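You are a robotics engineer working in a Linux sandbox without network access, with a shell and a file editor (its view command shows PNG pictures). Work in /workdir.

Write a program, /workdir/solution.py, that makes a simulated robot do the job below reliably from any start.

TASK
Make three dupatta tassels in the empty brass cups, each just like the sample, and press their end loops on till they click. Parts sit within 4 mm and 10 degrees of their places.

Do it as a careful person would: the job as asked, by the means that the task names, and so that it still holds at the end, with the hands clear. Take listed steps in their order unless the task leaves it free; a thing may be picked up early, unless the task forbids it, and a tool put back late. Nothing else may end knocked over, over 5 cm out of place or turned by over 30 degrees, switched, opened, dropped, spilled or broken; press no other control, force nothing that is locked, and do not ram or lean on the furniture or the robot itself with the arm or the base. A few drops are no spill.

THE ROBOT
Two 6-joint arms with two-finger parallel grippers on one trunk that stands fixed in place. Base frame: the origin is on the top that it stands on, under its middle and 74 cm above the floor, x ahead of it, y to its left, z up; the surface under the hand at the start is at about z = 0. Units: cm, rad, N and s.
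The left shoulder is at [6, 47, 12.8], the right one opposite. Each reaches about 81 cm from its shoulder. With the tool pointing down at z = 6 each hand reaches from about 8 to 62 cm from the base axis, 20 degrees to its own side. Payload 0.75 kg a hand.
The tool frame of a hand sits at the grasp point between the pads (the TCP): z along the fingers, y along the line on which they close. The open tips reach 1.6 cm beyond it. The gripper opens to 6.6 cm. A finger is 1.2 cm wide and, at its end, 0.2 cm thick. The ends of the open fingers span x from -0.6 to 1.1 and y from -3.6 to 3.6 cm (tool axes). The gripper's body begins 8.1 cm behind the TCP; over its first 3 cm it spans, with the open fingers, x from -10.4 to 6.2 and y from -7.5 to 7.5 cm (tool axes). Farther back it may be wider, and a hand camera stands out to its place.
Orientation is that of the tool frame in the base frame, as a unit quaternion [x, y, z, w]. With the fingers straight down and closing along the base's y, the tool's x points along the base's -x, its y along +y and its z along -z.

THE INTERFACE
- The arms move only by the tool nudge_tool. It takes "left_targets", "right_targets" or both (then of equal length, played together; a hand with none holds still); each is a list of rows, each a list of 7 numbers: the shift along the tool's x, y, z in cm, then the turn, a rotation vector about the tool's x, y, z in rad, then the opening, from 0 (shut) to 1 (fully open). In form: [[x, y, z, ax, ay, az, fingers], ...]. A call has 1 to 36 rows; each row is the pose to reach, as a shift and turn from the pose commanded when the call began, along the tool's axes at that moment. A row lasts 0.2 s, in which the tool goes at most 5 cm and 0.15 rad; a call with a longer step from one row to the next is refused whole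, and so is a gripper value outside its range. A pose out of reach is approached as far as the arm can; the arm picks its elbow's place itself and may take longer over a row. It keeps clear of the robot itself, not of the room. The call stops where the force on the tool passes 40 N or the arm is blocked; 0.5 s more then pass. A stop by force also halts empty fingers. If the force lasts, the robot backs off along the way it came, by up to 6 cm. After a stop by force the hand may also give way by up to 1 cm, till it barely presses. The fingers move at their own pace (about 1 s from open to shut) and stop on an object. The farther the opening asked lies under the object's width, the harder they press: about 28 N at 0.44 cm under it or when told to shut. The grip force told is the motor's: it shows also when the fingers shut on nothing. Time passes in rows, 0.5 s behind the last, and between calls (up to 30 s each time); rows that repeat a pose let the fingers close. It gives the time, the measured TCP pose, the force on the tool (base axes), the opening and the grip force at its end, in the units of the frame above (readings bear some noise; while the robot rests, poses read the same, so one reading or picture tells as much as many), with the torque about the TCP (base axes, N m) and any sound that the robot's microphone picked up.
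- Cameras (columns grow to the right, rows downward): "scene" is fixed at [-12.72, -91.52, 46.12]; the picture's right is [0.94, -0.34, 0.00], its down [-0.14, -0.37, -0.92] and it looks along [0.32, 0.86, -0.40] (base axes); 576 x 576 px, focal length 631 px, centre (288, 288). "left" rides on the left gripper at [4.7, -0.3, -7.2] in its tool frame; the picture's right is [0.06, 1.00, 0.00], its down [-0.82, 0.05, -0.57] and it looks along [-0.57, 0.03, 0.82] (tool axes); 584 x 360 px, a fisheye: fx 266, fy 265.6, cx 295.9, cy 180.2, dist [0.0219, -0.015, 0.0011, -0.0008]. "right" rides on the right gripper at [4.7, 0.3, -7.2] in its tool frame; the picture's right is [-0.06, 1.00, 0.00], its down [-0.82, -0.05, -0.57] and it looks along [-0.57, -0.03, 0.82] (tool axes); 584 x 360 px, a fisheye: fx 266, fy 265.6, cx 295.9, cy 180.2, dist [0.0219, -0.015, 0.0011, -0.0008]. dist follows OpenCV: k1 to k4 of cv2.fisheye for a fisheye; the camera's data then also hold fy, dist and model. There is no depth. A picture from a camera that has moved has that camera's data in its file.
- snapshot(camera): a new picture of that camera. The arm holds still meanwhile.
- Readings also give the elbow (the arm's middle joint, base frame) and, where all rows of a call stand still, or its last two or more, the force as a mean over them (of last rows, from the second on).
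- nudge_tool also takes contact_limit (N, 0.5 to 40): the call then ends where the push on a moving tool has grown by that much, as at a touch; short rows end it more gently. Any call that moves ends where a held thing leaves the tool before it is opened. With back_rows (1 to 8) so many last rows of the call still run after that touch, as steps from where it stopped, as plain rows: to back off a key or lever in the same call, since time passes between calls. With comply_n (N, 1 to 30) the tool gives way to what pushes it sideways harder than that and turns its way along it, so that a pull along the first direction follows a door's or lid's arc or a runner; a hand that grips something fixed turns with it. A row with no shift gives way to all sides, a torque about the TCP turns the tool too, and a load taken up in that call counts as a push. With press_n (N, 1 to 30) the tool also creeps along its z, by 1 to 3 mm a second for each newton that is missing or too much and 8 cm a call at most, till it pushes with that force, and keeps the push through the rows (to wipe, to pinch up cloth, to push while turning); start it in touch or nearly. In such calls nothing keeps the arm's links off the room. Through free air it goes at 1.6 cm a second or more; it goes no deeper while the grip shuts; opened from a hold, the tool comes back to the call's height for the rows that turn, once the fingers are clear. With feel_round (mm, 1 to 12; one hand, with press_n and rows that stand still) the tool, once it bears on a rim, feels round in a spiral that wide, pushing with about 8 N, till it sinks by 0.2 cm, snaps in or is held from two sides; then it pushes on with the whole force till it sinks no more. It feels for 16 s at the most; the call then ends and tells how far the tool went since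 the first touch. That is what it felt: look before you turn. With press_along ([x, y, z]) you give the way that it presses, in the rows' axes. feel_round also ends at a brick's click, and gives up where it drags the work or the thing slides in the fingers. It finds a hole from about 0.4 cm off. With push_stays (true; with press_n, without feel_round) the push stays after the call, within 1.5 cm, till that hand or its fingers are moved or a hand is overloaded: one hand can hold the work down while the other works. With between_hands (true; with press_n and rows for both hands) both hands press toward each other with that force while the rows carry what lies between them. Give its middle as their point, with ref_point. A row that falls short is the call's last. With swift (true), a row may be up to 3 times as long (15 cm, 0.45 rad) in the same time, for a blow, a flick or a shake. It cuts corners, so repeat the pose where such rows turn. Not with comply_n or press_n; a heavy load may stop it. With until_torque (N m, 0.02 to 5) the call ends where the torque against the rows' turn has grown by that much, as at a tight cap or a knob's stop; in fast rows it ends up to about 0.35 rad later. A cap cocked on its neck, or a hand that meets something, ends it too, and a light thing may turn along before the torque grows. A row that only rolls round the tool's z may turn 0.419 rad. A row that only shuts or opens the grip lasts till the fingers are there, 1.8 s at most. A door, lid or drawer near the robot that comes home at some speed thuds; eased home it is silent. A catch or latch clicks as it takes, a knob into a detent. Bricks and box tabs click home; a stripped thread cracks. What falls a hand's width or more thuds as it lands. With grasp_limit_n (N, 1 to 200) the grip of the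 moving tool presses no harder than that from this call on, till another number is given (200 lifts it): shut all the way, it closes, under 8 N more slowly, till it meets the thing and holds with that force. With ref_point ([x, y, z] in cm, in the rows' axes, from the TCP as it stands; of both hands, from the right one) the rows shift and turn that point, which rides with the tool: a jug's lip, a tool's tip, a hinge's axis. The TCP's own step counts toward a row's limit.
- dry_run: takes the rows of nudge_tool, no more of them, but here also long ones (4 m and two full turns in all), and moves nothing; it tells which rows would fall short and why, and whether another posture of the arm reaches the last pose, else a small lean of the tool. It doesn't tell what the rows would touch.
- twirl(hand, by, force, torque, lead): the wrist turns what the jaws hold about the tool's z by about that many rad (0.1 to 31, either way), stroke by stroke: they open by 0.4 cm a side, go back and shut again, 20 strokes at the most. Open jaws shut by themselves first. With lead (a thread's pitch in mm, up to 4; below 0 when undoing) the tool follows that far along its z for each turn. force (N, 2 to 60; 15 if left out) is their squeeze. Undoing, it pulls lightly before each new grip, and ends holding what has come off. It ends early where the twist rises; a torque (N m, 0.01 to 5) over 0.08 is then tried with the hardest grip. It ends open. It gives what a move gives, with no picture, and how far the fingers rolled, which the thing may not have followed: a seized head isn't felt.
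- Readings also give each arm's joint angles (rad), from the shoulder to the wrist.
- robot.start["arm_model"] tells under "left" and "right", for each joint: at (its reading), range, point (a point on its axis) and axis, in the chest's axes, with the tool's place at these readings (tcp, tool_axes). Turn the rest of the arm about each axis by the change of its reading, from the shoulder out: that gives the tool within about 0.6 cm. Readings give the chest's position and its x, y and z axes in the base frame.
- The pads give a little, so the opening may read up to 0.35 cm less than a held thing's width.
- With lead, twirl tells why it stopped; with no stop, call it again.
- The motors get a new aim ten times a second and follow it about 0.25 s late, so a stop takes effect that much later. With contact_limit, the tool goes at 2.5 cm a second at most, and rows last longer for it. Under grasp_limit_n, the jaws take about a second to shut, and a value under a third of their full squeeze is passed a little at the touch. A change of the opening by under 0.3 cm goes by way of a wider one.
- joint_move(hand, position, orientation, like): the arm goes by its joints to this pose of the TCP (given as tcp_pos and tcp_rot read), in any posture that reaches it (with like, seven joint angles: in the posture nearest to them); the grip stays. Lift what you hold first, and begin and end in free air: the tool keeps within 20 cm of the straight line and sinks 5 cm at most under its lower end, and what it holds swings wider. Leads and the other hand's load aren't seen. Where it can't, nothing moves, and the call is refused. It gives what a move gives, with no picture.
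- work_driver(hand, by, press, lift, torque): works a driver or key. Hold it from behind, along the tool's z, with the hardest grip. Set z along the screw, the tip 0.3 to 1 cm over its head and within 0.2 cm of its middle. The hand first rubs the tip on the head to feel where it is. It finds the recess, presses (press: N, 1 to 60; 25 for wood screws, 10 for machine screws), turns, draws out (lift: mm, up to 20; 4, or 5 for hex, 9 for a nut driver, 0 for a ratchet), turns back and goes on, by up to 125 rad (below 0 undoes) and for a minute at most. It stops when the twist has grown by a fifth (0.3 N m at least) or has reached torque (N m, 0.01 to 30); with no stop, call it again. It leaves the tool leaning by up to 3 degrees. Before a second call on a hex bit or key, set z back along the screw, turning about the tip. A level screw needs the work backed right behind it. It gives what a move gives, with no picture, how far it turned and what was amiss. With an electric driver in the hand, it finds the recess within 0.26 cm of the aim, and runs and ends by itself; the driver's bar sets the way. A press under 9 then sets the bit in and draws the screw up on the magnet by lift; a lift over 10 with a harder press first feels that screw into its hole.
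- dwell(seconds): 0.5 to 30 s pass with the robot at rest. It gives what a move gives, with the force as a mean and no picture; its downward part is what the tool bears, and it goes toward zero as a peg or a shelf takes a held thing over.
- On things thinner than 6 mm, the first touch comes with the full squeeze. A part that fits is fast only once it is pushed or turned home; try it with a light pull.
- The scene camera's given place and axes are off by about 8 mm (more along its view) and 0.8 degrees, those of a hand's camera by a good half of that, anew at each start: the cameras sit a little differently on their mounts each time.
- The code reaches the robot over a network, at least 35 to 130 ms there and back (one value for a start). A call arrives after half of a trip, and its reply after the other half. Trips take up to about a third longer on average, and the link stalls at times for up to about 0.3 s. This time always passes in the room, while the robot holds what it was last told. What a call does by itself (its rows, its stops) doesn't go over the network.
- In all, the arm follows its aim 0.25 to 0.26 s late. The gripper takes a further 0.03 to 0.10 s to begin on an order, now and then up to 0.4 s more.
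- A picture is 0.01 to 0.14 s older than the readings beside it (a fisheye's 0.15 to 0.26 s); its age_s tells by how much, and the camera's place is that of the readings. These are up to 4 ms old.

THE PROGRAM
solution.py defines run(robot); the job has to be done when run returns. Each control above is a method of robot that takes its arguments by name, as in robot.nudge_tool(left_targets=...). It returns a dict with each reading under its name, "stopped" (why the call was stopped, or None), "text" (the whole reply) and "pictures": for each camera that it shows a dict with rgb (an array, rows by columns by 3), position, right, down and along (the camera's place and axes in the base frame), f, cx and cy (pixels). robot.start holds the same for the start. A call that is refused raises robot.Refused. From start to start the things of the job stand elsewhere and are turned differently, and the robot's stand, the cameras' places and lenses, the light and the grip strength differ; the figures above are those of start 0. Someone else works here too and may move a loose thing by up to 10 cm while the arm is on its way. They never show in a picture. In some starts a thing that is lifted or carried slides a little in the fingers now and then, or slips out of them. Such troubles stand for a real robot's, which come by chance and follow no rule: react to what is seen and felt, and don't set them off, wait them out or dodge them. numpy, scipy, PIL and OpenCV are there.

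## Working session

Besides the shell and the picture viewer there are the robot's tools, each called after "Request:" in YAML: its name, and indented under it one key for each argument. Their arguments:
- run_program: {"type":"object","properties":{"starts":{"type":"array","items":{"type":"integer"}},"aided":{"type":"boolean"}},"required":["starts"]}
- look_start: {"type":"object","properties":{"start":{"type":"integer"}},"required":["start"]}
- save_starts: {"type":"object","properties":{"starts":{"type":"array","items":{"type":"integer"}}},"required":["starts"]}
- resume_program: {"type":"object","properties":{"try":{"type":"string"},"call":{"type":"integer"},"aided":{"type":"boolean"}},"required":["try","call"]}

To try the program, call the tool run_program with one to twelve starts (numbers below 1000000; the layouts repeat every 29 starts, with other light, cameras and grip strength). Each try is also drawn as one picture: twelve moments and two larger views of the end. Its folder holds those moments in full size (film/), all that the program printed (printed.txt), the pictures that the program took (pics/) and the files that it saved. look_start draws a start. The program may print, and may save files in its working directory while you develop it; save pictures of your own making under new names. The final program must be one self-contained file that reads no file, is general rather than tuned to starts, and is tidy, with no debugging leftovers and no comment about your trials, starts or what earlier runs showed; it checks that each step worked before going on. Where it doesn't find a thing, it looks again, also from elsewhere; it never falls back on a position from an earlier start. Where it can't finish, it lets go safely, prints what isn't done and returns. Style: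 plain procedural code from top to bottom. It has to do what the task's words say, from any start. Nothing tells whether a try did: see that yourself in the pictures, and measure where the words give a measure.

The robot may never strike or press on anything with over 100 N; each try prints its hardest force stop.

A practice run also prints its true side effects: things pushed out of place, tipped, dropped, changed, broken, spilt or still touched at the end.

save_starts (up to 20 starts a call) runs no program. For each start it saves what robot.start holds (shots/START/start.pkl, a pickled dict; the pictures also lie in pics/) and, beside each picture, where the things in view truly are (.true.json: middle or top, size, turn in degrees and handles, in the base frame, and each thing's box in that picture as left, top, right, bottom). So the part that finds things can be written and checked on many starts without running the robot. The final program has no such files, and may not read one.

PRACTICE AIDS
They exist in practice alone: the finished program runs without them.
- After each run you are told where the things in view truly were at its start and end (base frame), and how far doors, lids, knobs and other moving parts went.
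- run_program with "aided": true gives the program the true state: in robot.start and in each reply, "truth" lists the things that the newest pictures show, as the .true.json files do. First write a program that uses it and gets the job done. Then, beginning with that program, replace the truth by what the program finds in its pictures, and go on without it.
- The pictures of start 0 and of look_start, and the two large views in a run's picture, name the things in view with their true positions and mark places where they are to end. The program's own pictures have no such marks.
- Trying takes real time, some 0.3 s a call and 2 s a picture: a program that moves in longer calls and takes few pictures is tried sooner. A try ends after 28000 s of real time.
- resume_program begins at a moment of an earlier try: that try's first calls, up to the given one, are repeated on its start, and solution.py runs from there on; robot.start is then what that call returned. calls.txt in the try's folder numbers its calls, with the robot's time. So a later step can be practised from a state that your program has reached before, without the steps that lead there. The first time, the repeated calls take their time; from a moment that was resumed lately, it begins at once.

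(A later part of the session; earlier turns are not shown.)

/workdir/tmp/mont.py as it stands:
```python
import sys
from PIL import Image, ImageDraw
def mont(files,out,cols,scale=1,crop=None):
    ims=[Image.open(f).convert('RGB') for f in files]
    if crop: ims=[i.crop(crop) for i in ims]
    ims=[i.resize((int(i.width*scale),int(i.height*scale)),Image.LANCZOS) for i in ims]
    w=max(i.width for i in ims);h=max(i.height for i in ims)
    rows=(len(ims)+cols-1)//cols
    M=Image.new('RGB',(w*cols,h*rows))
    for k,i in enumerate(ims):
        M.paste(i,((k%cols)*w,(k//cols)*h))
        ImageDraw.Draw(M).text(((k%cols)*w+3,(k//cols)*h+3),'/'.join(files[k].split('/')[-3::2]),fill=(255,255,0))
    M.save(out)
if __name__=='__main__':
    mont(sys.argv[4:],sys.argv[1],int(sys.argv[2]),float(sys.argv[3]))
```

View /workdir/tmp/a.png

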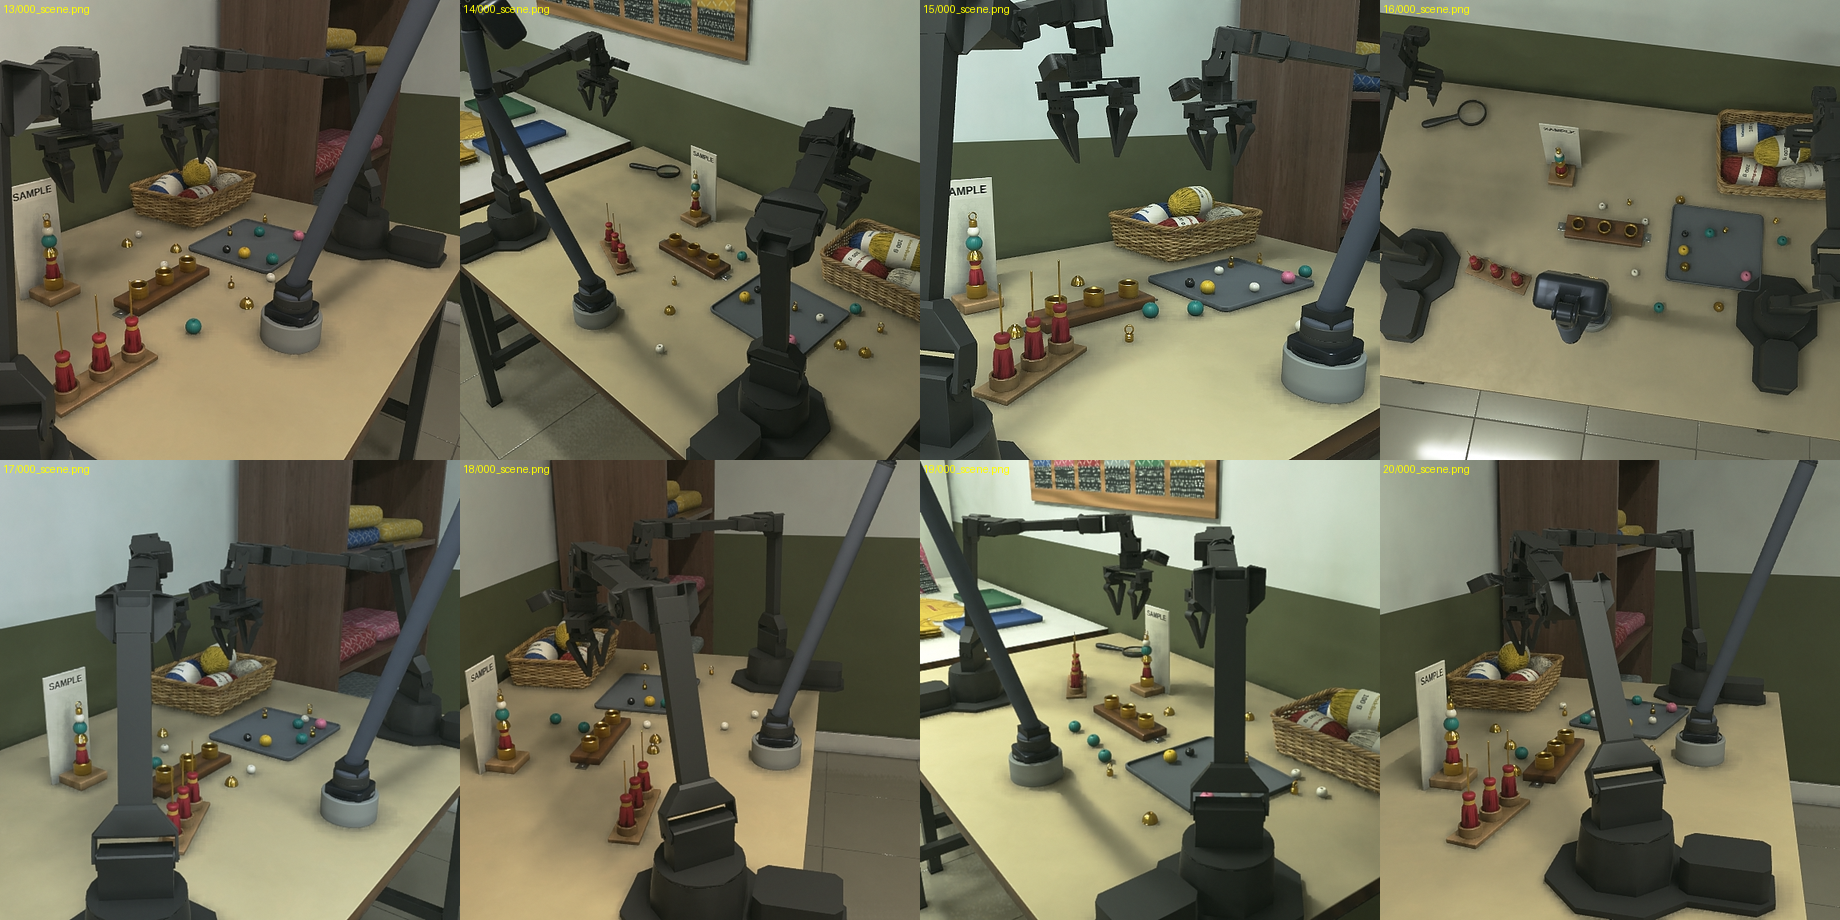

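View /workdir/tmp/b.png

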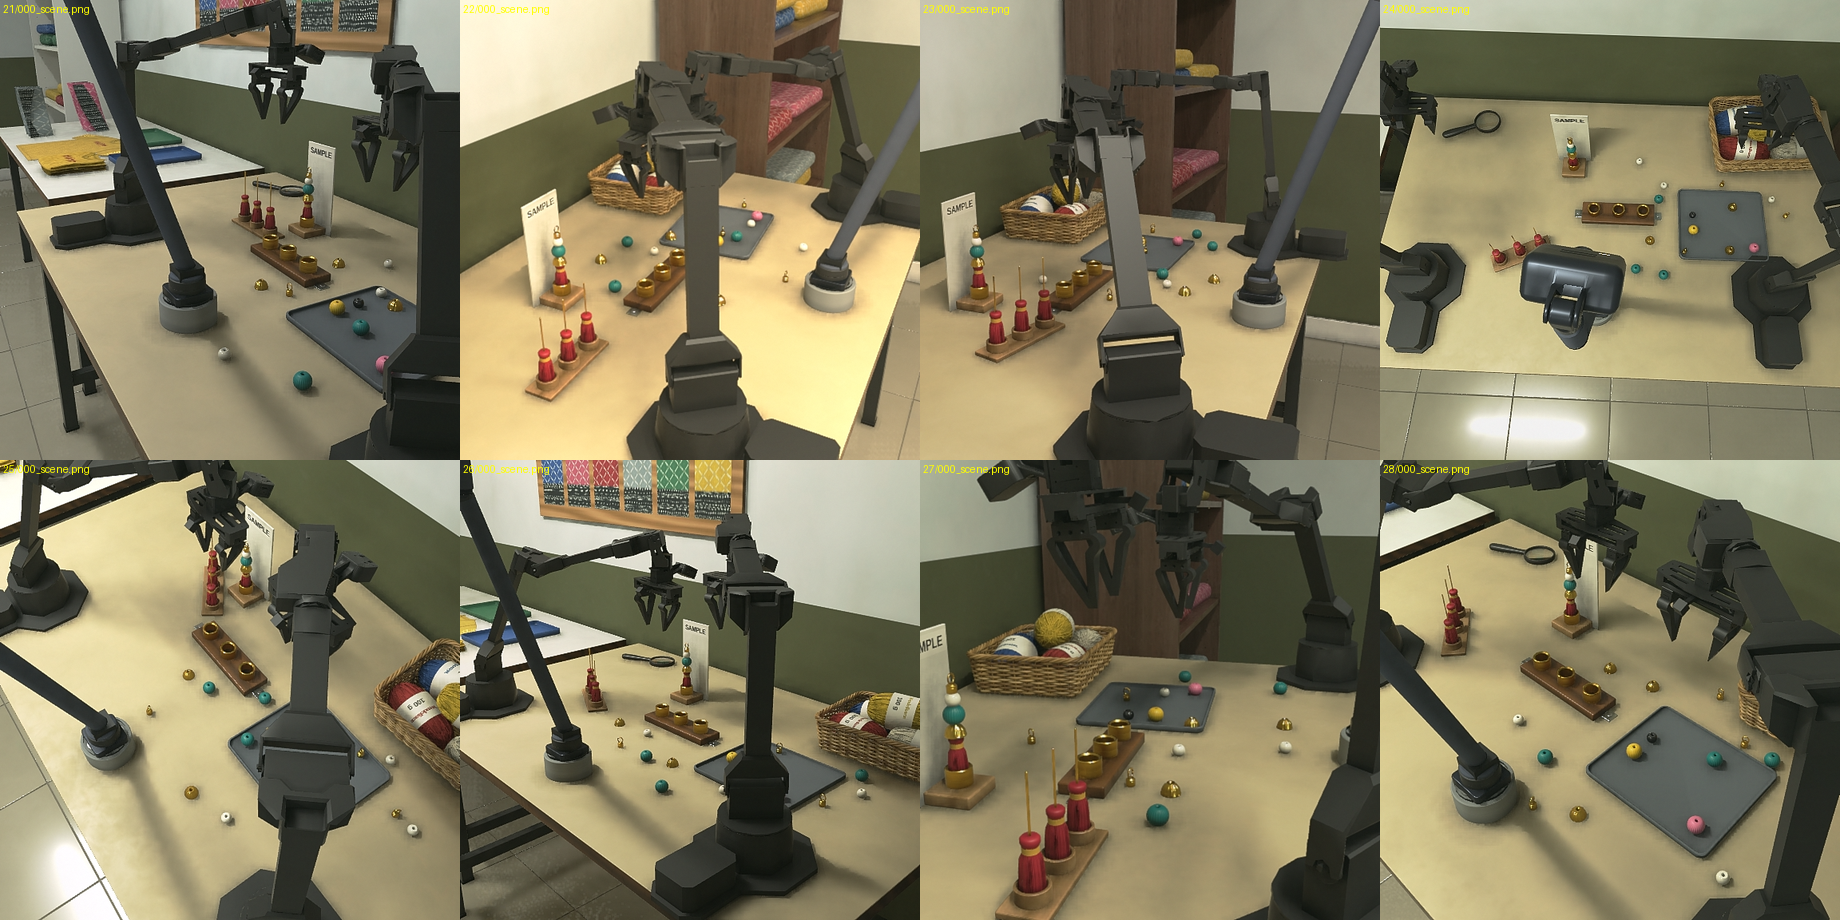

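View /workdir/tmp/lay.png

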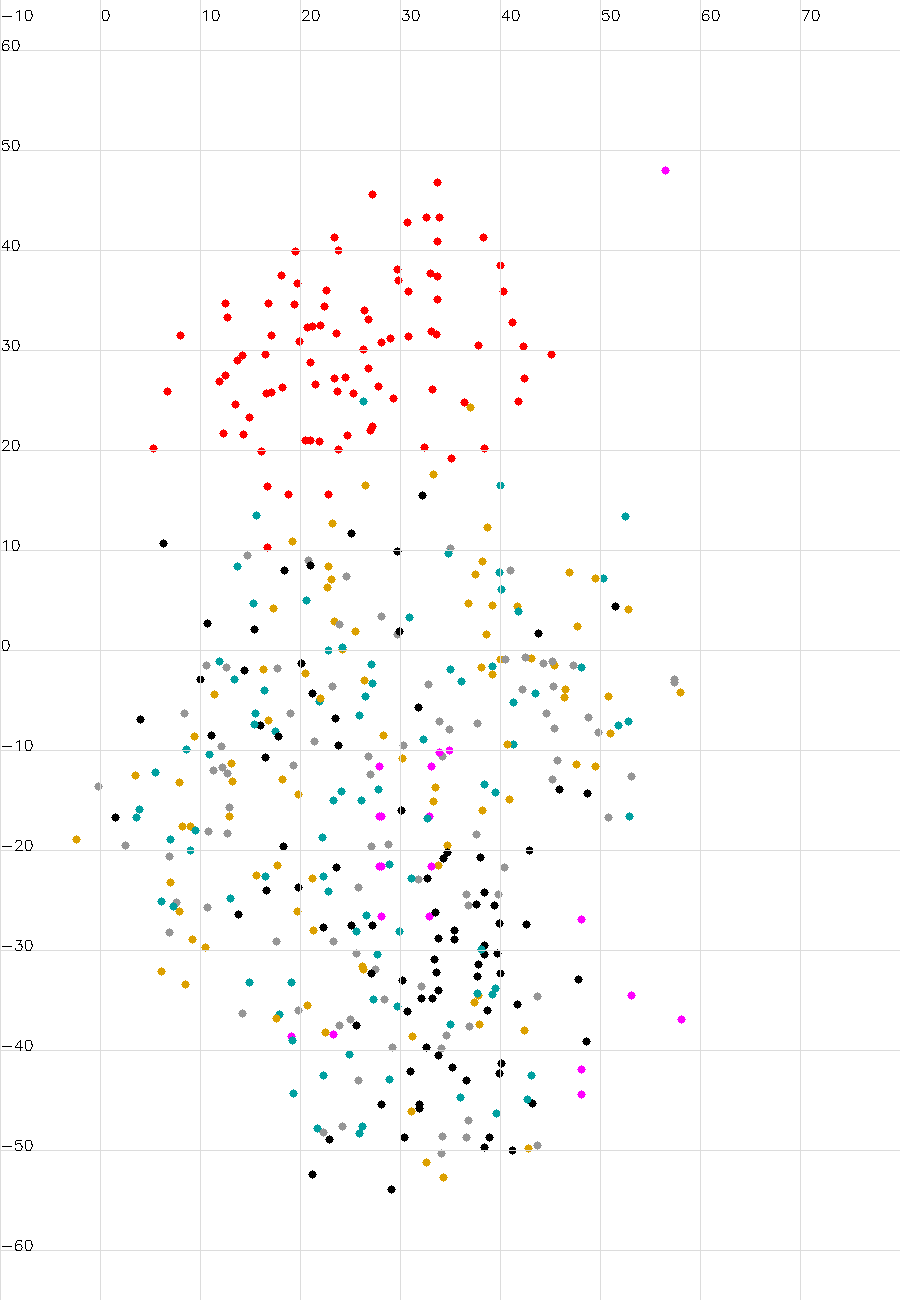

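```bash
cd /workdir; python3 - <<'E'
from PIL import Image
a=Image.open('shots/27/pics/000_scene.png').crop((0,240,300,576)).resize((1050,1176),Image.BICUBIC)
b=Image.open('shots/15/pics/000_scene.png').crop((20,230,220,520)).resize((800,1160),Image.BICUBIC)
M=Image.new('RGB',(1850,1176));M.paste(a,(0,0));M.paste(b,(1050,0));M.save('tmp/a.png')
E
python3 - <<'E'
import json
names={}
for s in range(29):
    for c in ['scene','left','right']:
        for t in json.load(open(f'/workdir/shots/{s}/pics/000_{c}.true.json'))['things']:
            names.setdefault(t['name'],set()).add((tuple(t['size']),t['tilt'],tuple(t['foot_top_z'])))
for k,v in names.items(): print(k,v)
E
```

```text
silk tassel {((2.5, 2.5, 12.9), 0, (0.8, 13.7))}
bell cap {((2.5, 2.5, 1.6), 0, (0.4, 2.0)), ((2.5, 2.5, 1.6), 0, (0.0, 1.6))}
large bead {((2.6, 2.7, 2.3), 0, (0.4, 2.7)), ((2.6, 2.7, 2.3), 4, (-0.1, 2.5)), ((2.6, 2.7, 2.3), 0, (0.0, 2.3))}
pearl bead {((1.9, 2.0, 1.6), 0, (0.0, 1.6)), ((1.9, 2.0, 1.6), 0, (0.4, 2.0))}
end loop {((1.4, 1.3, 2.6), 0, (0.0, 2.6)), ((1.4, 1.3, 2.6), 0, (0.4, 3.0))}
magnifying glass {((19.0, 8.3, 1.8), 0, (0.0, 1.8))}
spare bead {((1.9, 2.0, 1.6), 0, (0.4, 2.0)), ((2.6, 2.7, 2.3), 0, (0.4, 2.7))}
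ball of yarn {((15.5, 8.2, 7.8), 0, (0.8, 8.6)), ((15.5, 8.2, 7.8), 20, (5.0, 16.1))}
```

View /workdir/tmp/a.png

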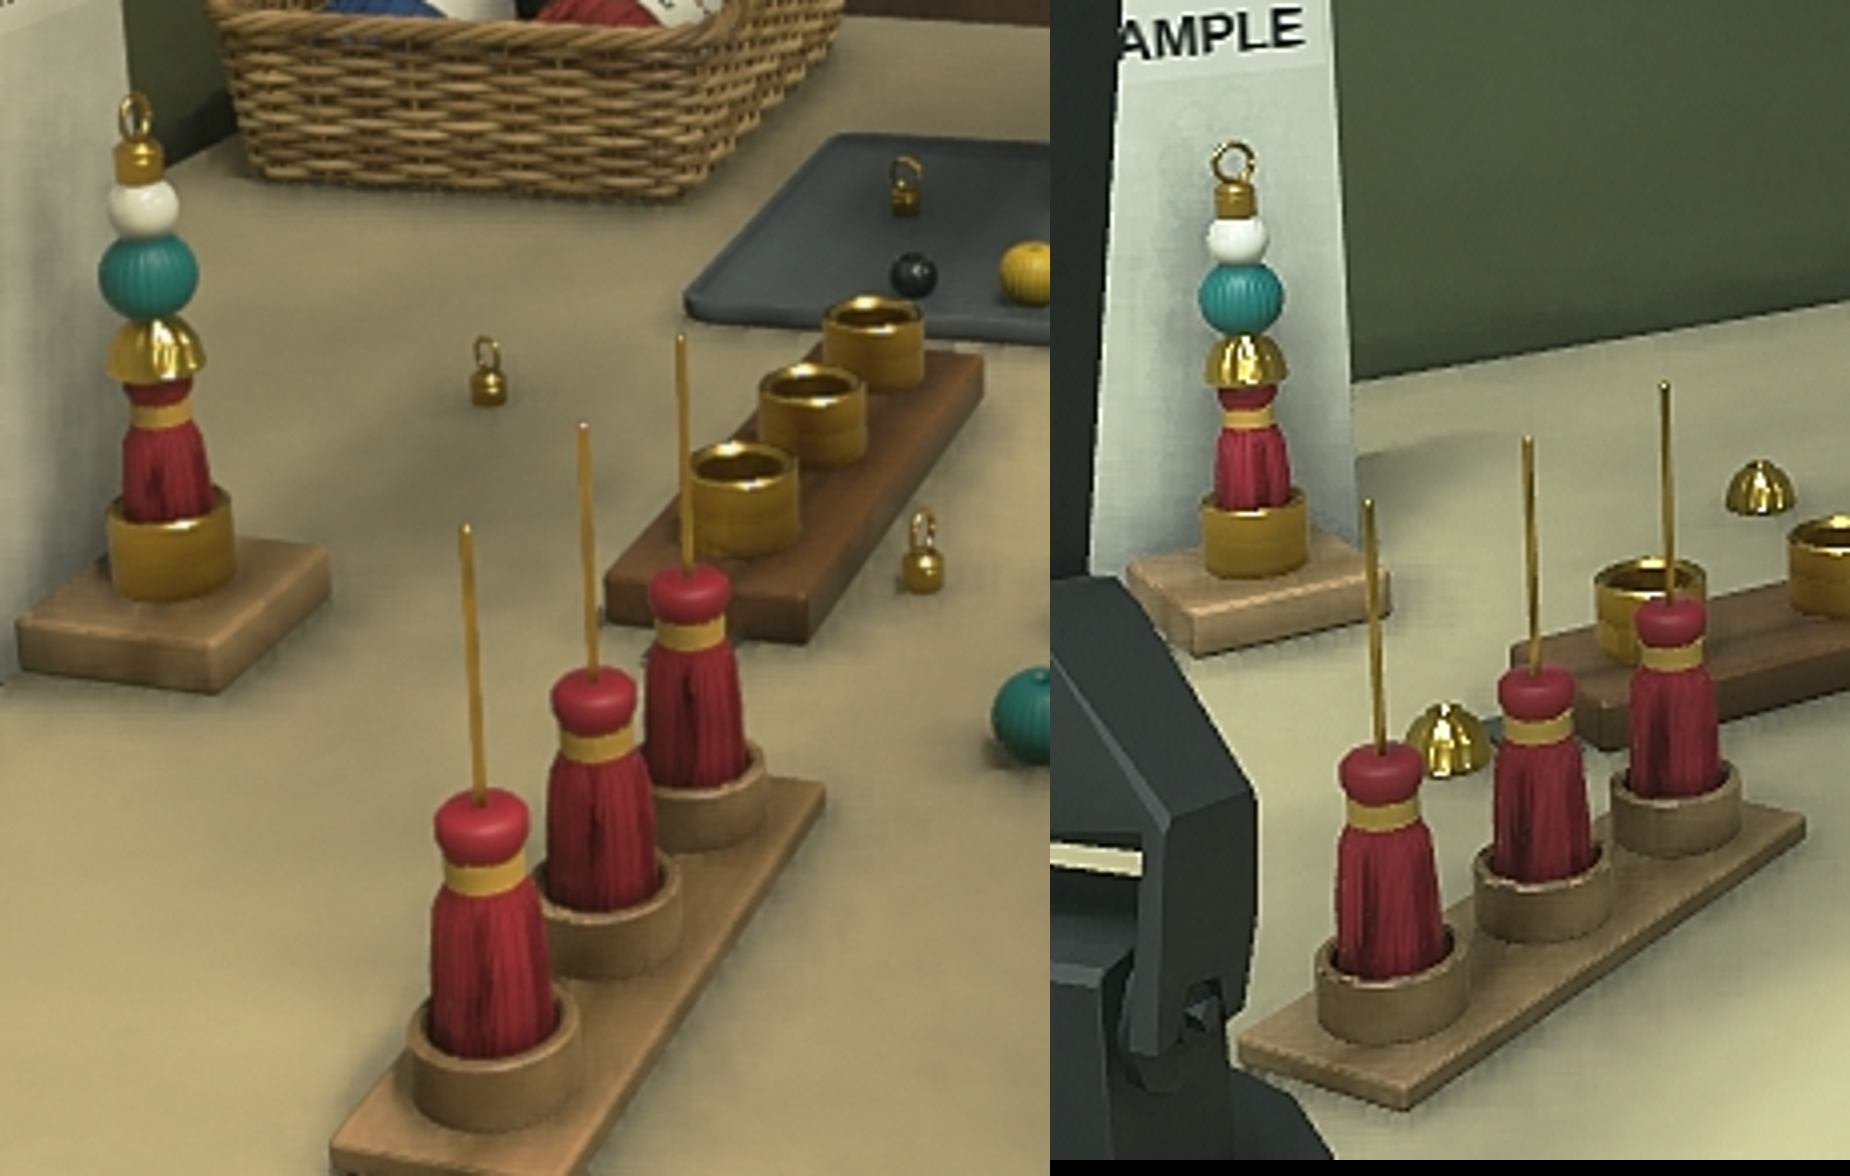

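```bash
cd /workdir; mkdir -p dev; cat > dev/base.py <<'E'
import numpy as np, pickle, time, os
from scipy.spatial.transform import Rotation as Rot
LOG=[]
class S: pass
G=S()
def keep(tag,r):
    d={k:v for k,v in r.items()}
    LOG.append((tag,d))
    if 'right_tcp_pos' in r or 'left_tcp_pos' in r:
        G.last={**getattr(G,'last',{}),**{k:v for k,v in r.items() if k!='pictures'}}
    return r
def dump():
    pickle.dump(LOG,open('log.pkl','wb'))
def pose(h):
    return np.array(G.last[h+'_tcp_pos'],float),Rot.from_quat(G.last[h+'_tcp_rot'])
def orient(yaw,tilt=0):
    return Rot.from_euler('z',yaw)*Rot.from_euler('y',np.pi-tilt)
def init(robot):
    G.robot=robot; keep('start',robot.start)
    G.cmd={h:pose(h) for h in('left','right')}
    G.open={h:1.0 for h in('left','right')}
def go(h,p,R=None,op=None,step=2.5,hold=2,tag='go',**kw):
    p0,R0=G.cmd[h]
    if R is None: R=R0
    if op is not None: G.open[h]=op
    d=R0.inv().apply(np.array(p,float)-p0); w=(R0.inv()*R).as_rotvec()
    n=int(min(36-hold,max(1,np.ceil(np.linalg.norm(d)/step),np.ceil(np.linalg.norm(w)/0.12))))
    rows=[[*(d*min(1,(i+1)/n)),*(w*min(1,(i+1)/n)),G.open[h]] for i in range(n+hold)]
    rows=[[float(x) for x in r] for r in rows]
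    r=keep(tag,G.robot.nudge_tool(**{h+'_targets':rows},**kw))
    G.cmd[h]=(np.array(p,float),R)
    pm,Rm=pose(h)
    print(tag,h,'t',r['time_s'],'cmd',np.round(p,2),'err',np.round(pm-p,2),'rot',np.round(np.degrees((Rm*R.inv()).as_rotvec()),2),'F',r[h+'_force'],'w',r[h+'_grip_width'],r[h+'_finger_force'],r['stopped'],list(r.get('pictures',{})))
    return r
def snap(c,tag='snap'):
    return keep(tag,G.robot.snapshot(camera=c))
E
cat > dev/e1.py <<'E'
def run(robot):
    init(robot)
    print(os.getcwd(), os.listdir('.'))
    print([k for k in robot.start])
    t=time.time()
    r=go('right',[27,-30,25],orient(0))
    print(r['text']); print(time.time()-t)
    r=snap('right'); print(r['text']); print(time.time()-t)
    th=r['truth']; print(type(th), str(th)[:600])
    for p in [(19.7,-26.1,6.5),(33.2,-34.8,6.5),(25,-36.9,5.5),(39.5,-14.2,6)]:
        go('right',[p[0],p[1],12]); snap('right')
        go('right',p); snap('right')
        go('right',[p[0],p[1],12])
    go('right',[33,-10,15],orient(0.9,0.4)); snap('right')
    for op in (0.5,0.3,0):
        go('right',[33,-10,15],op=op,hold=6); snap('right')
    go('right',[33,-10,15],op=1,hold=6)
    go('right',[30,0,12],orient(1.0,0.4)); snap('right')
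    go('right',[30,-20,20],orient(0.9,0.4)); snap('right')
    go('left',[20,29,22],orient(0)); snap('left')
    go('left',[20,29,22],orient(-1,0.5)); snap('left')
    snap('scene')
    dump()
E
cat dev/base.py dev/e1.py > solution.py
```

```text
(no output)
```

Request:
run_program:
  starts: [4]
  aided: true

```text
start 4: the program ran to its end; ended at 49 s after 40 calls; force stops 0; side effects: none; picture: runs/004_start4/film.png
truly, at the start (base frame, cm): silk tassel middle [12.5, 34.7, 7.2], turned -78.0 degrees; bell cap middle [19.7, -26.1, 1.2], turned -29.0 degrees; large bead middle [15.5, -6.3, 1.2], turned 62.0 degrees; pearl bead middle [34.2, -48.6, 0.8], turned -130.0 degrees; silk tassel middle [13.7, 29.0, 7.2], turned -78.0 degrees; bell cap middle [9.4, -8.6, 0.8], turned -148.0 degrees; large bead middle [39.5, -14.2, 1.2], turned 0.0 degrees; pearl bead middle [34.9, -7.9, 0.8], turned 53.0 degrees; silk tassel middle [14.9, 23.3, 7.2], turned -78.0 degrees; bell cap middle [7.0, -23.2, 0.8], turned 172.0 degrees; large bead middle [41.3, -5.2, 1.2], turned 70.0 degrees; pearl bead middle [25.0, -36.9, 1.2], turned -118.0 degrees; end loop middle [33.2, -34.8, 1.7], turned -160.0 degrees; end loop middle [38.4, -49.7, 1.3], turned -12.0 degrees; end loop middle [14.4, -2.0, 1.3], turned 63.0 degrees; spare bead middle [19.1, -38.6, 1.6], turned -91.0 degrees
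truly, at the end (base frame, cm): silk tassel middle [12.5, 34.7, 7.2], turned -78.0 degrees; bell cap middle [19.7, -26.1, 1.2], turned -29.0 degrees; large bead middle [15.5, -6.3, 1.2], turned 62.0 degrees; pearl bead middle [34.2, -48.6, 0.8], turned -130.0 degrees; silk tassel middle [13.7, 29.0, 7.2], turned -78.0 degrees; bell cap middle [9.4, -8.6, 0.8], turned -148.0 degrees; large bead middle [39.5, -14.2, 1.2], turned 0.0 degrees; pearl bead middle [34.9, -7.9, 0.8], turned 53.0 degrees; silk tassel middle [14.9, 23.3, 7.2], turned -78.0 degrees; bell cap middle [7.0, -23.2, 0.8], turned 172.0 degrees; large bead middle [41.3, -5.2, 1.2], turned 70.0 degrees; end loop middle [33.2, -34.8, 1.7], turned -160.0 degrees; end loop middle [38.4, -49.7, 1.3], turned -12.0 degrees; end loop middle [14.4, -2.0, 1.3], turned 63.0 degrees; spare bead middle [29.0, -22.0, 1.2], turned -91.0 degrees; spare bead middle [24.2, -21.9, 1.6], turned -91.0 degrees
 [ 0.34 -0.57  0.11] F [1.8, 1.0, 6.5] w 6.6 0.0 None []
go right t 6.0 cmd [ 19.7 -26.1   6.5] err [0.18 0.07 0.36] rot [ 0.34 -0.57  0.  ] F [1.9, -0.1, 5.7] w 6.6 0.1 None []
go right t 7.6 cmd [ 19.7 -26.1  12. ] err [-0.1  -0.32 -0.66] rot [-1.26  0.46 -0.  ] F [0.4, -0.4, -7.3] w 6.6 0.2 None []
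go right t 9.9 cmd [ 33.2 -34.8  12. ] err [-0.21 -0.12  0.07] rot [-0.11 -0.11  0.23] F [-9.2, -3.9, -4.0] w 6.6 0.1 None []
go right t 11.5 cmd [ 33.2 -34.8   6.5] err [0.19 0.06 0.39] rot [ 0.23 -0.57  0.11] F [1.7, 0.9, 5.5] w 6.6 0.0 None []
go right t 13.1 cmd [ 33.2 -34.8  12. ] err [-0.19 -0.17 -0.86] rot [-0.69  1.26  0.23] F [-0.1, 0.9, -8.6] w 6.6 0.0 None []
go right t 14.9 cmd [ 25.  -36.9  12. ] err [ 0.37  0.05 -0.1 ] rot [-0.11  0.11  0.11] F [9.7, 3.9, 0.5] w 6.6 0.0 None []
go right t 16.5 cmd [ 25.  -36.9   5.5] err [0.25 0.03 0.41] rot [ 0.34 -0.69  0.11] F [1.1, -0.6, 6.9] w 6.6 0.1 None []
go right t 18.1 cmd [ 25.  -36.9  12. ] err [-0.18 -0.13 -0.51] rot [-0.57  0.92  0.11] F [1.8, -0.4, -8.2] w 6.6 0.0 None []
go right t 21.2 cmd [ 39.5 -14.2  12. ] err [ 0.01 -0.25 -0.13] rot [-0.34  0.11  0.11] F [-11.6, -10.6, -3.9] w 6.6 0.1 None []
go right t 22.8 cmd [ 39.5 -14.2   6. ] err [ 0.26 -0.01  0.4 ] rot [ 0.11 -0.34  0.11] F [2.8, 2.1, 5.4] w 6.6 0.1 None []
go right t 24.4 cmd [ 39.5 -14.2  12. ] err [-0.07 -0.3  -1.88] rot [-1.83  1.6   0.11] F [-0.3, -0.7, -7.3] w 6.6 0.1 None []
go right t 27.1 cmd [ 33 -10  15] err [ 0.25 -0.06 -1.12] rot [-1.51  0.72 -0.29] F [9.5, 12.3, 1.6] w 6.6 0.1 None []
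go right t 29.6 cmd [ 33 -10  15] err [ 0.15 -0.03 -1.09] rot [-1.56  0.57 -0.32] F [2.8, 4.4, -2.9] w 3.28 0.0 None []
go right t 31.8 cmd [ 33 -10  15] err [ 0.14 -0.04 -1.06] rot [-1.58  0.54 -0.17] F [3.8, 5.3, -1.7] w 2.0 0.1 None []
go right t 34.2 cmd [ 33 -10  15] err [ 0.14 -0.03 -1.05] rot [-1.68  0.49 -0.19] F [4.1, 4.7, -2.1] w 0.02 21.1 None []
go right t 37.5 cmd [ 33 -10  15] err [ 0.13 -0.04 -1.04] rot [-1.68  0.49 -0.19] F [-1.2, -1.5, -2.0] w 6.59 0.1 None []
go right t 39.4 cmd [30  0 12] err [ 0.07 -0.39 -0.21] rot [-0.64 -0.25 -0.31] F [-7.0, -13.8, -2.1] w 6.59 0.1 None []
go right t 42.2 cmd [ 30 -20  20] err [ 0.14  0.29 -0.51] rot [-1.03  0.38  0.08] F [7.1, 9.0, 2.0] w 6.59 0.1 None []
go left t 45.6 cmd [20 29 22] err [ 0.04 -0.08 -0.22] rot [ 0.92  0.   -0.11] F [5.6, -7.2, 5.4] w 6.58 0.0 None []
go left t 48.6 cmd [20 29 22] err [ 0.01 -0.04 -0.17] rot [ 0.89 -0.45  0.11] F [2.1, -7.0, 4.9] w 6.58 0.1 None []
```

```bash
cd /workdir; ls runs/004_start4 runs/004_start4/pics | head -80; head -c 5000 runs/004_start4/printed.txt; head -20 runs/004_start4/calls.txt
```

```text
runs/004_start4:
calls.txt
film
film.png
log.pkl
pics
printed.txt
solution.py

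runs/004_start4/pics:
000_left.json
000_left.png
000_right.json
000_right.png
000_scene.json
000_scene.png
002_right.json
002_right.png
004_right.json
004_right.png
007_right.json
007_right.png
010_right.json
010_right.png
013_right.json
013_right.png
016_right.json
016_right.png
018_right.json
018_right.png
022_right.json
022_right.png
024_right.json
024_right.png
028_right.json
028_right.png
031_right.json
031_right.png
033_right.json
033_right.png
035_right.json
035_right.png
039_right.json
039_right.png
041_right.json
041_right.png
044_left.json
044_left.png
046_left.json
046_left.png
047_scene.json
047_scene.png
/workdir/runs/004_start4 ['.link', 'solution.py', 'printed.txt', 'pics']
['stopped', 'text', 'time_s', 'left_tcp_pos', 'left_tcp_rot', 'left_force', 'left_moment', 'left_grip_width', 'left_finger_force', 'left_joint angles', 'left_elbow', 'right_tcp_pos', 'right_tcp_rot', 'right_force', 'right_moment', 'right_grip_width', 'right_finger_force', 'right_joint angles', 'right_elbow', 'chest position', 'chest axes', 'truth', 'pictures', 'arm_model']
go right t 2.0 cmd [ 27 -30  25] err [-0.01 -0.09  0.37] rot [ 0.11 -0.57  0.11] F [1.2, -0.1, 5.9] w 6.6 0.1 None []
time_s: 2.0
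left_tcp_pos: [39.69, 47.02, 28.82]
left_tcp_rot: [0.001, 1.0, -0.002, -0.005]
left_force: [3.1, -0.6, 3.5]
left_mean force: [3.41, -0.77, 3.4]
left_moment: [0.12, 0.29, 0.03]
left_grip_width: 6.58
left_finger_force: 0.2
left_joint angles: [-0.002, -0.051, 0.0, 1.428, 0.003, 1.773, -0.003]
left_elbow: [10.25, 46.98, 43.13]
right_tcp_pos: [26.99, -30.09, 25.37]
right_tcp_rot: [-0.001, 1.0, 0.001, 0.005]
right_force: [1.2, -0.1, 5.9]
right_mean force: [1.04, 0.04, 5.6]
right_moment: [-0.26, 0.22, 0.01]
right_grip_width: 6.6
right_finger_force: 0.1
right_joint angles: [0.681, -0.298, 0.0, 1.799, -0.003, 1.632, 0.679]
right_elbow: [3.64, -49.23, 42.99]
right joints allow a turn about the tool's z of: [2.269, -3.665]
chest position: [-0.0, 0.0, 12.81]
chest axes: [[1.0, 0.0, 0.0], [0.0, 1.0, 0.0], [0.0, 0.0, 1.0]]
2.2443463802337646
taken
4.012605667114258
<class 'list'> [{'name': 'silk tassel', 'centre': [12.5, 34.7, 7.2], 'size': [2.5, 2.5, 12.9], 'yaw': -78.0, 'tilt': 0, 'foot_top_z': [0.8, 13.7]}, {'name': 'bell cap', 'centre': [19.7, -26.1, 1.2], 'size': [2.5, 2.5, 1.6], 'yaw': -29.0, 'tilt': 0, 'foot_top_z': [0.4, 2.0]}, {'name': 'large bead', 'centre': [15.5, -6.3, 1.2], 'size': [2.6, 2.7, 2.3], 'yaw': 62.0, 'tilt': 0, 'foot_top_z': [0.0, 2.3]}, {'name': 'pearl bead', 'centre': [34.2, -48.6, 0.8], 'size': [1.9, 2.0, 1.6], 'yaw': -130.0, 'tilt': 0, 'foot_top_z': [0.0, 1.6]}, {'name': 'silk tassel', 'centre': [13.7, 29.0, 7.2], 'size': [2.5, 2.5, 12.9], '
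go right t 4.4 cmd [ 19.7 -26.1  12. ] err [0.21 0.   0.38] rot [ 0.34 -0.57  0.11] F [1.8, 1.0, 6.5] w 6.6 0.0 None []
go right t 6.0 cmd [ 19.7 -26.1   6.5] err [0.18 0.07 0.36] rot [ 0.34 -0.57  0.  ] F [1.9, -0.1, 5.7] w 6.6 0.1 None []
go right t 7.6 cmd [ 19.7 -26.1  12. ] err [-0.1  -0.32 -0.66] rot [-1.26  0.46 -0.  ] F [0.4, -0.4, -7.3] w 6.6 0.2 None []
go right t 9.9 cmd [ 33.2 -34.8  12. ] err [-0.21 -0.12  0.07] rot [-0.11 -0.11  0.23] F [-9.2, -3.9, -4.0] w 6.6 0.1 None []
go right t 11.5 cmd [ 33.2 -34.8   6.5] err [0.19 0.06 0.39] rot [ 0.23 -0.57  0.11] F [1.7, 0.9, 5.5] w 6.6 0.0 None []
go right t 13.1 cmd [ 33.2 -34.8  12. ] err [-0.19 -0.17 -0.86] rot [-0.69  1.26  0.23] F [-0.1, 0.9, -8.6] w 6.6 0.0 None []
go right t 14.9 cmd [ 25.  -36.9  12. ] err [ 0.37  0.05 -0.1 ] rot [-0.11  0.11  0.11] F [9.7, 3.9, 0.5] w 6.6 0.0 None []
go right t 16.5 cmd [ 25.  -36.9   5.5] err [0.25 0.03 0.41] rot [ 0.34 -0.69  0.11] F [1.1, -0.6, 6.9] w 6.6 0.1 None []
go right t 18.1 cmd [ 25.  -36.9  12. ] err [-0.18 -0.13 -0.51] rot [-0.57  0.92  0.11] F [1.8, -0.4, -8.2] w 6.6 0.0 None []
go right t 21.2 cmd [ 39.5 -14.2  12. ] err [ 0.01 -0.25 -0.13] rot [-0.34  0.11  0.11] F [-11.6, -10.6, -3.9] w 6.6 0.1 None []
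go right t 22.8 cmd [ 39.5 -14.2   6. ] err [ 0.26 -0.01  0.4 ] rot [ 0.11 -0.34  0.11] F [2.8, 2.1, 5.4] w 6.6 0.1 None []
go right t 24.4 cmd [ 39.5 -14.2  12. ] err [-0.07 -0.3  -1.88] rot [-1.83  1.6   0.11] F [-0.3, -0.7, -7.3] w 6.6 0.1 None []
go right t 27.1 cmd [ 33 -10  15] err [ 0.25 -0.06 -1.12] rot [-1.51  0.72 -0.29] F [9.5, 12.3, 1.6] w 6.6 0.1 None []
go right t 29.6 cmd [ 33 -10  15] err [ 0.15 -0.03 -1.09] rot [-1.56  0.57 -0.32] F [2.8, 4.4, -2.9] w 3.28 0.0 None []
go right t 31.8 cmd [ 33 -10  15] err [ 0.14 -0.04 -1.06] rot [-1.58  0.54 -0.17] F [3.8, 5.3, -1.7] w 2.0 0.1 None []
go right t 34.2 cmd [ 33 -10  15] err [ 0.14 -0.03 -1.05] rot [-1.68  0.49 -0.19] F [4.1, 4.7, -2.1] w 0.02 21.1 None []
go right t 37.5 cmd [ 33 -10  15] err [ 0.13 -0.04 -1.04] rot [-1.68  0.49 -0.19] F [-1.2, -1.5, -2.0] w 6.59 0.1 None []
go right t 39.4 cmd [30  0 12] err [ 0.07 -0.39 -0.21] rot [-0.64 -0.25 -0.31] F [-7.0, -13.8, -2.1] w 6.59 0.1 None []
go right t 42.2 cmd [ 30 -20  20] err [ 0.14  0.29 -0.51] rot [-1.03  0.38  0.08] F [7.1, 9.0, 2.0] w 6.59 0.1 None []
go left t 45.6 cmd [20 29 22] err [ 0.04 -0.08 -0.22] rot [ 0.92  0.   -0.11] F [5.6, -7.2, 5.4] w 6.58 0.0 None []
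go left t 48.6 cmd [20 29 22] err [ 0.01 -0.04 -0.17] rot [ 0.89 -0.45  0.11] F [2.1, -7.0, 4.9] w 6.58 0.1 None []
1 2.0 s nudge_tool
2 2.0 s snapshot
3 4.4 s nudge_tool
4 4.4 s snapshot
5 6.0 s nudge_tool
6 6.0 s snapshot
7 7.6 s nudge_tool
8 9.9 s nudge_tool
9 9.9 s snapshot
10 11.5 s nudge_tool
11 11.6 s snapshot
12 13.1 s nudge_tool
13 14.9 s nudge_tool
14 14.9 s snapshot
15 16.5 s nudge_tool
16 16.5 s snapshot
17 18.1 s nudge_tool
18 21.2 s nudge_tool
19 21.2 s snapshot
20 22.8 s nudge_tool
```

```bash
cd /workdir; P=runs/004_start4/pics; python3 tmp/mont.py tmp/a.png 3 1.1 $P/{002,007,013,018,024,028,035,039,046}_[rl]*.png
```

```text
(no output)
```

View /workdir/tmp/a.png

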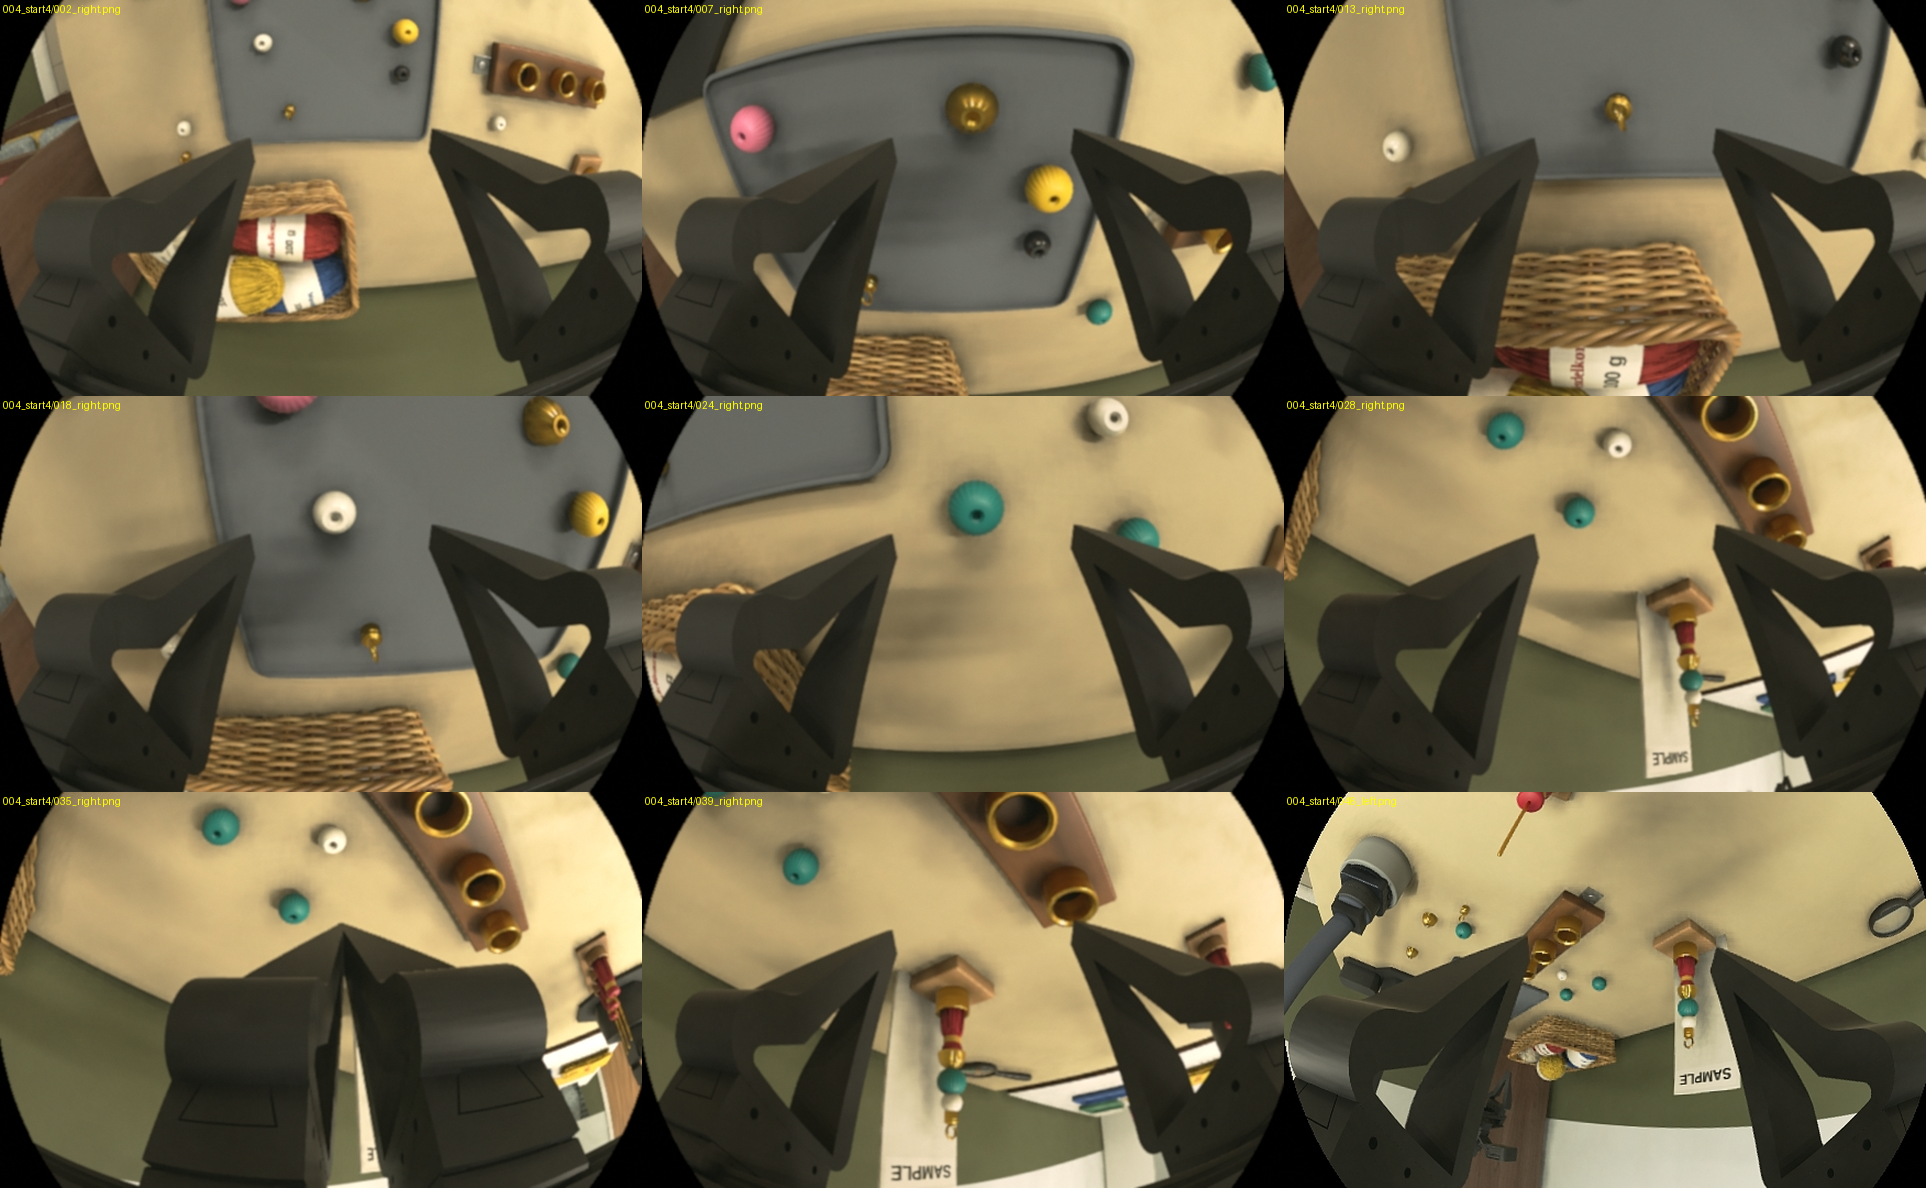

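```bash
cd /workdir; cat > tmp/an1.py <<'E'
import pickle,numpy as np,cv2,sys
from scipy.optimize import least_squares
from scipy.spatial.transform import Rotation as Rot
np.set_printoptions(suppress=True,precision=2,linewidth=160)
L=pickle.load(open(sys.argv[1],'rb'))
def proj(c,X):
    r=np.hypot(X[...,0],X[...,1]); th=np.arctan2(r,X[...,2]); k=c['dist']
    td=th*(1+k[0]*th**2+k[1]*th**4+k[2]*th**6+k[3]*th**8)
    return np.stack([c['cx']+c['f']*td*X[...,0]/r,c['cy']+c['fy']*td*X[...,1]/r],-1)
for tag,r in L:
    for n,c in r.get('pictures',{}).items():
        if n=='scene' or tag=='start': continue
        T=[t for t in r['truth'] if 'box' in t and t['name'] in('large bead','pearl bead','spare bead','bell cap','end loop') and t['box'][1]>0 and t['box'][3]<360]
        print(n,[k for k in r],len(T),c['position']) if len(sys.argv)>2 else 0
        X=np.array([t['centre'] for t in T]); U=np.array([[(t['box'][0]+t['box'][2])/2,(t['box'][1]+t['box'][3])/2] for t in T])
        if len(T)<4: continue
        R=np.array([c['right'],c['down'],c['along']]).T; p=np.array(c['position'])
        f=lambda x:(proj(c,(X-p-x[:3])@(Rot.from_rotvec(x[3:]).as_matrix()@R))-U).ravel()
        s=least_squares(f,np.zeros(6),loss='soft_l1')
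        print(n,len(T),p,'dp',s.x[:3],'drot',np.degrees(s.x[3:]),'cam frame',np.degrees(s.x[3:])@R,s.x[:3]@R,'rms',np.median(abs(s.fun)).round(2))
E
python3 tmp/an1.py runs/004_start4/log.pkl;  python3 tmp/an1.py runs/004_start4/log.pkl v | head -3; cat runs/004_start4/pics/007_right.json
```

```text
right ['stopped', 'text', 'taken', 'truth', 'pictures'] 0 [ 22.1  -29.76  32.43]
right ['stopped', 'text', 'taken', 'truth', 'pictures'] 0 [ 15.   -25.79  19.46]
right ['stopped', 'text', 'taken', 'truth', 'pictures'] 0 [ 14.97 -25.72  13.95]
{"position": [14.97, -25.72, 13.95], "right": [0.059, 0.9982, 0.007], "down": [0.8109, -0.052, 0.5827], "along": [0.5821, -0.0286, -0.8126], "f": 266.0, "cx": 295.9, "cy": 180.2, "fy": 265.6, "dist": [0.0219, -0.015, 0.0011, -0.0008], "model": "fisheye", "age_s": 0.246}
```

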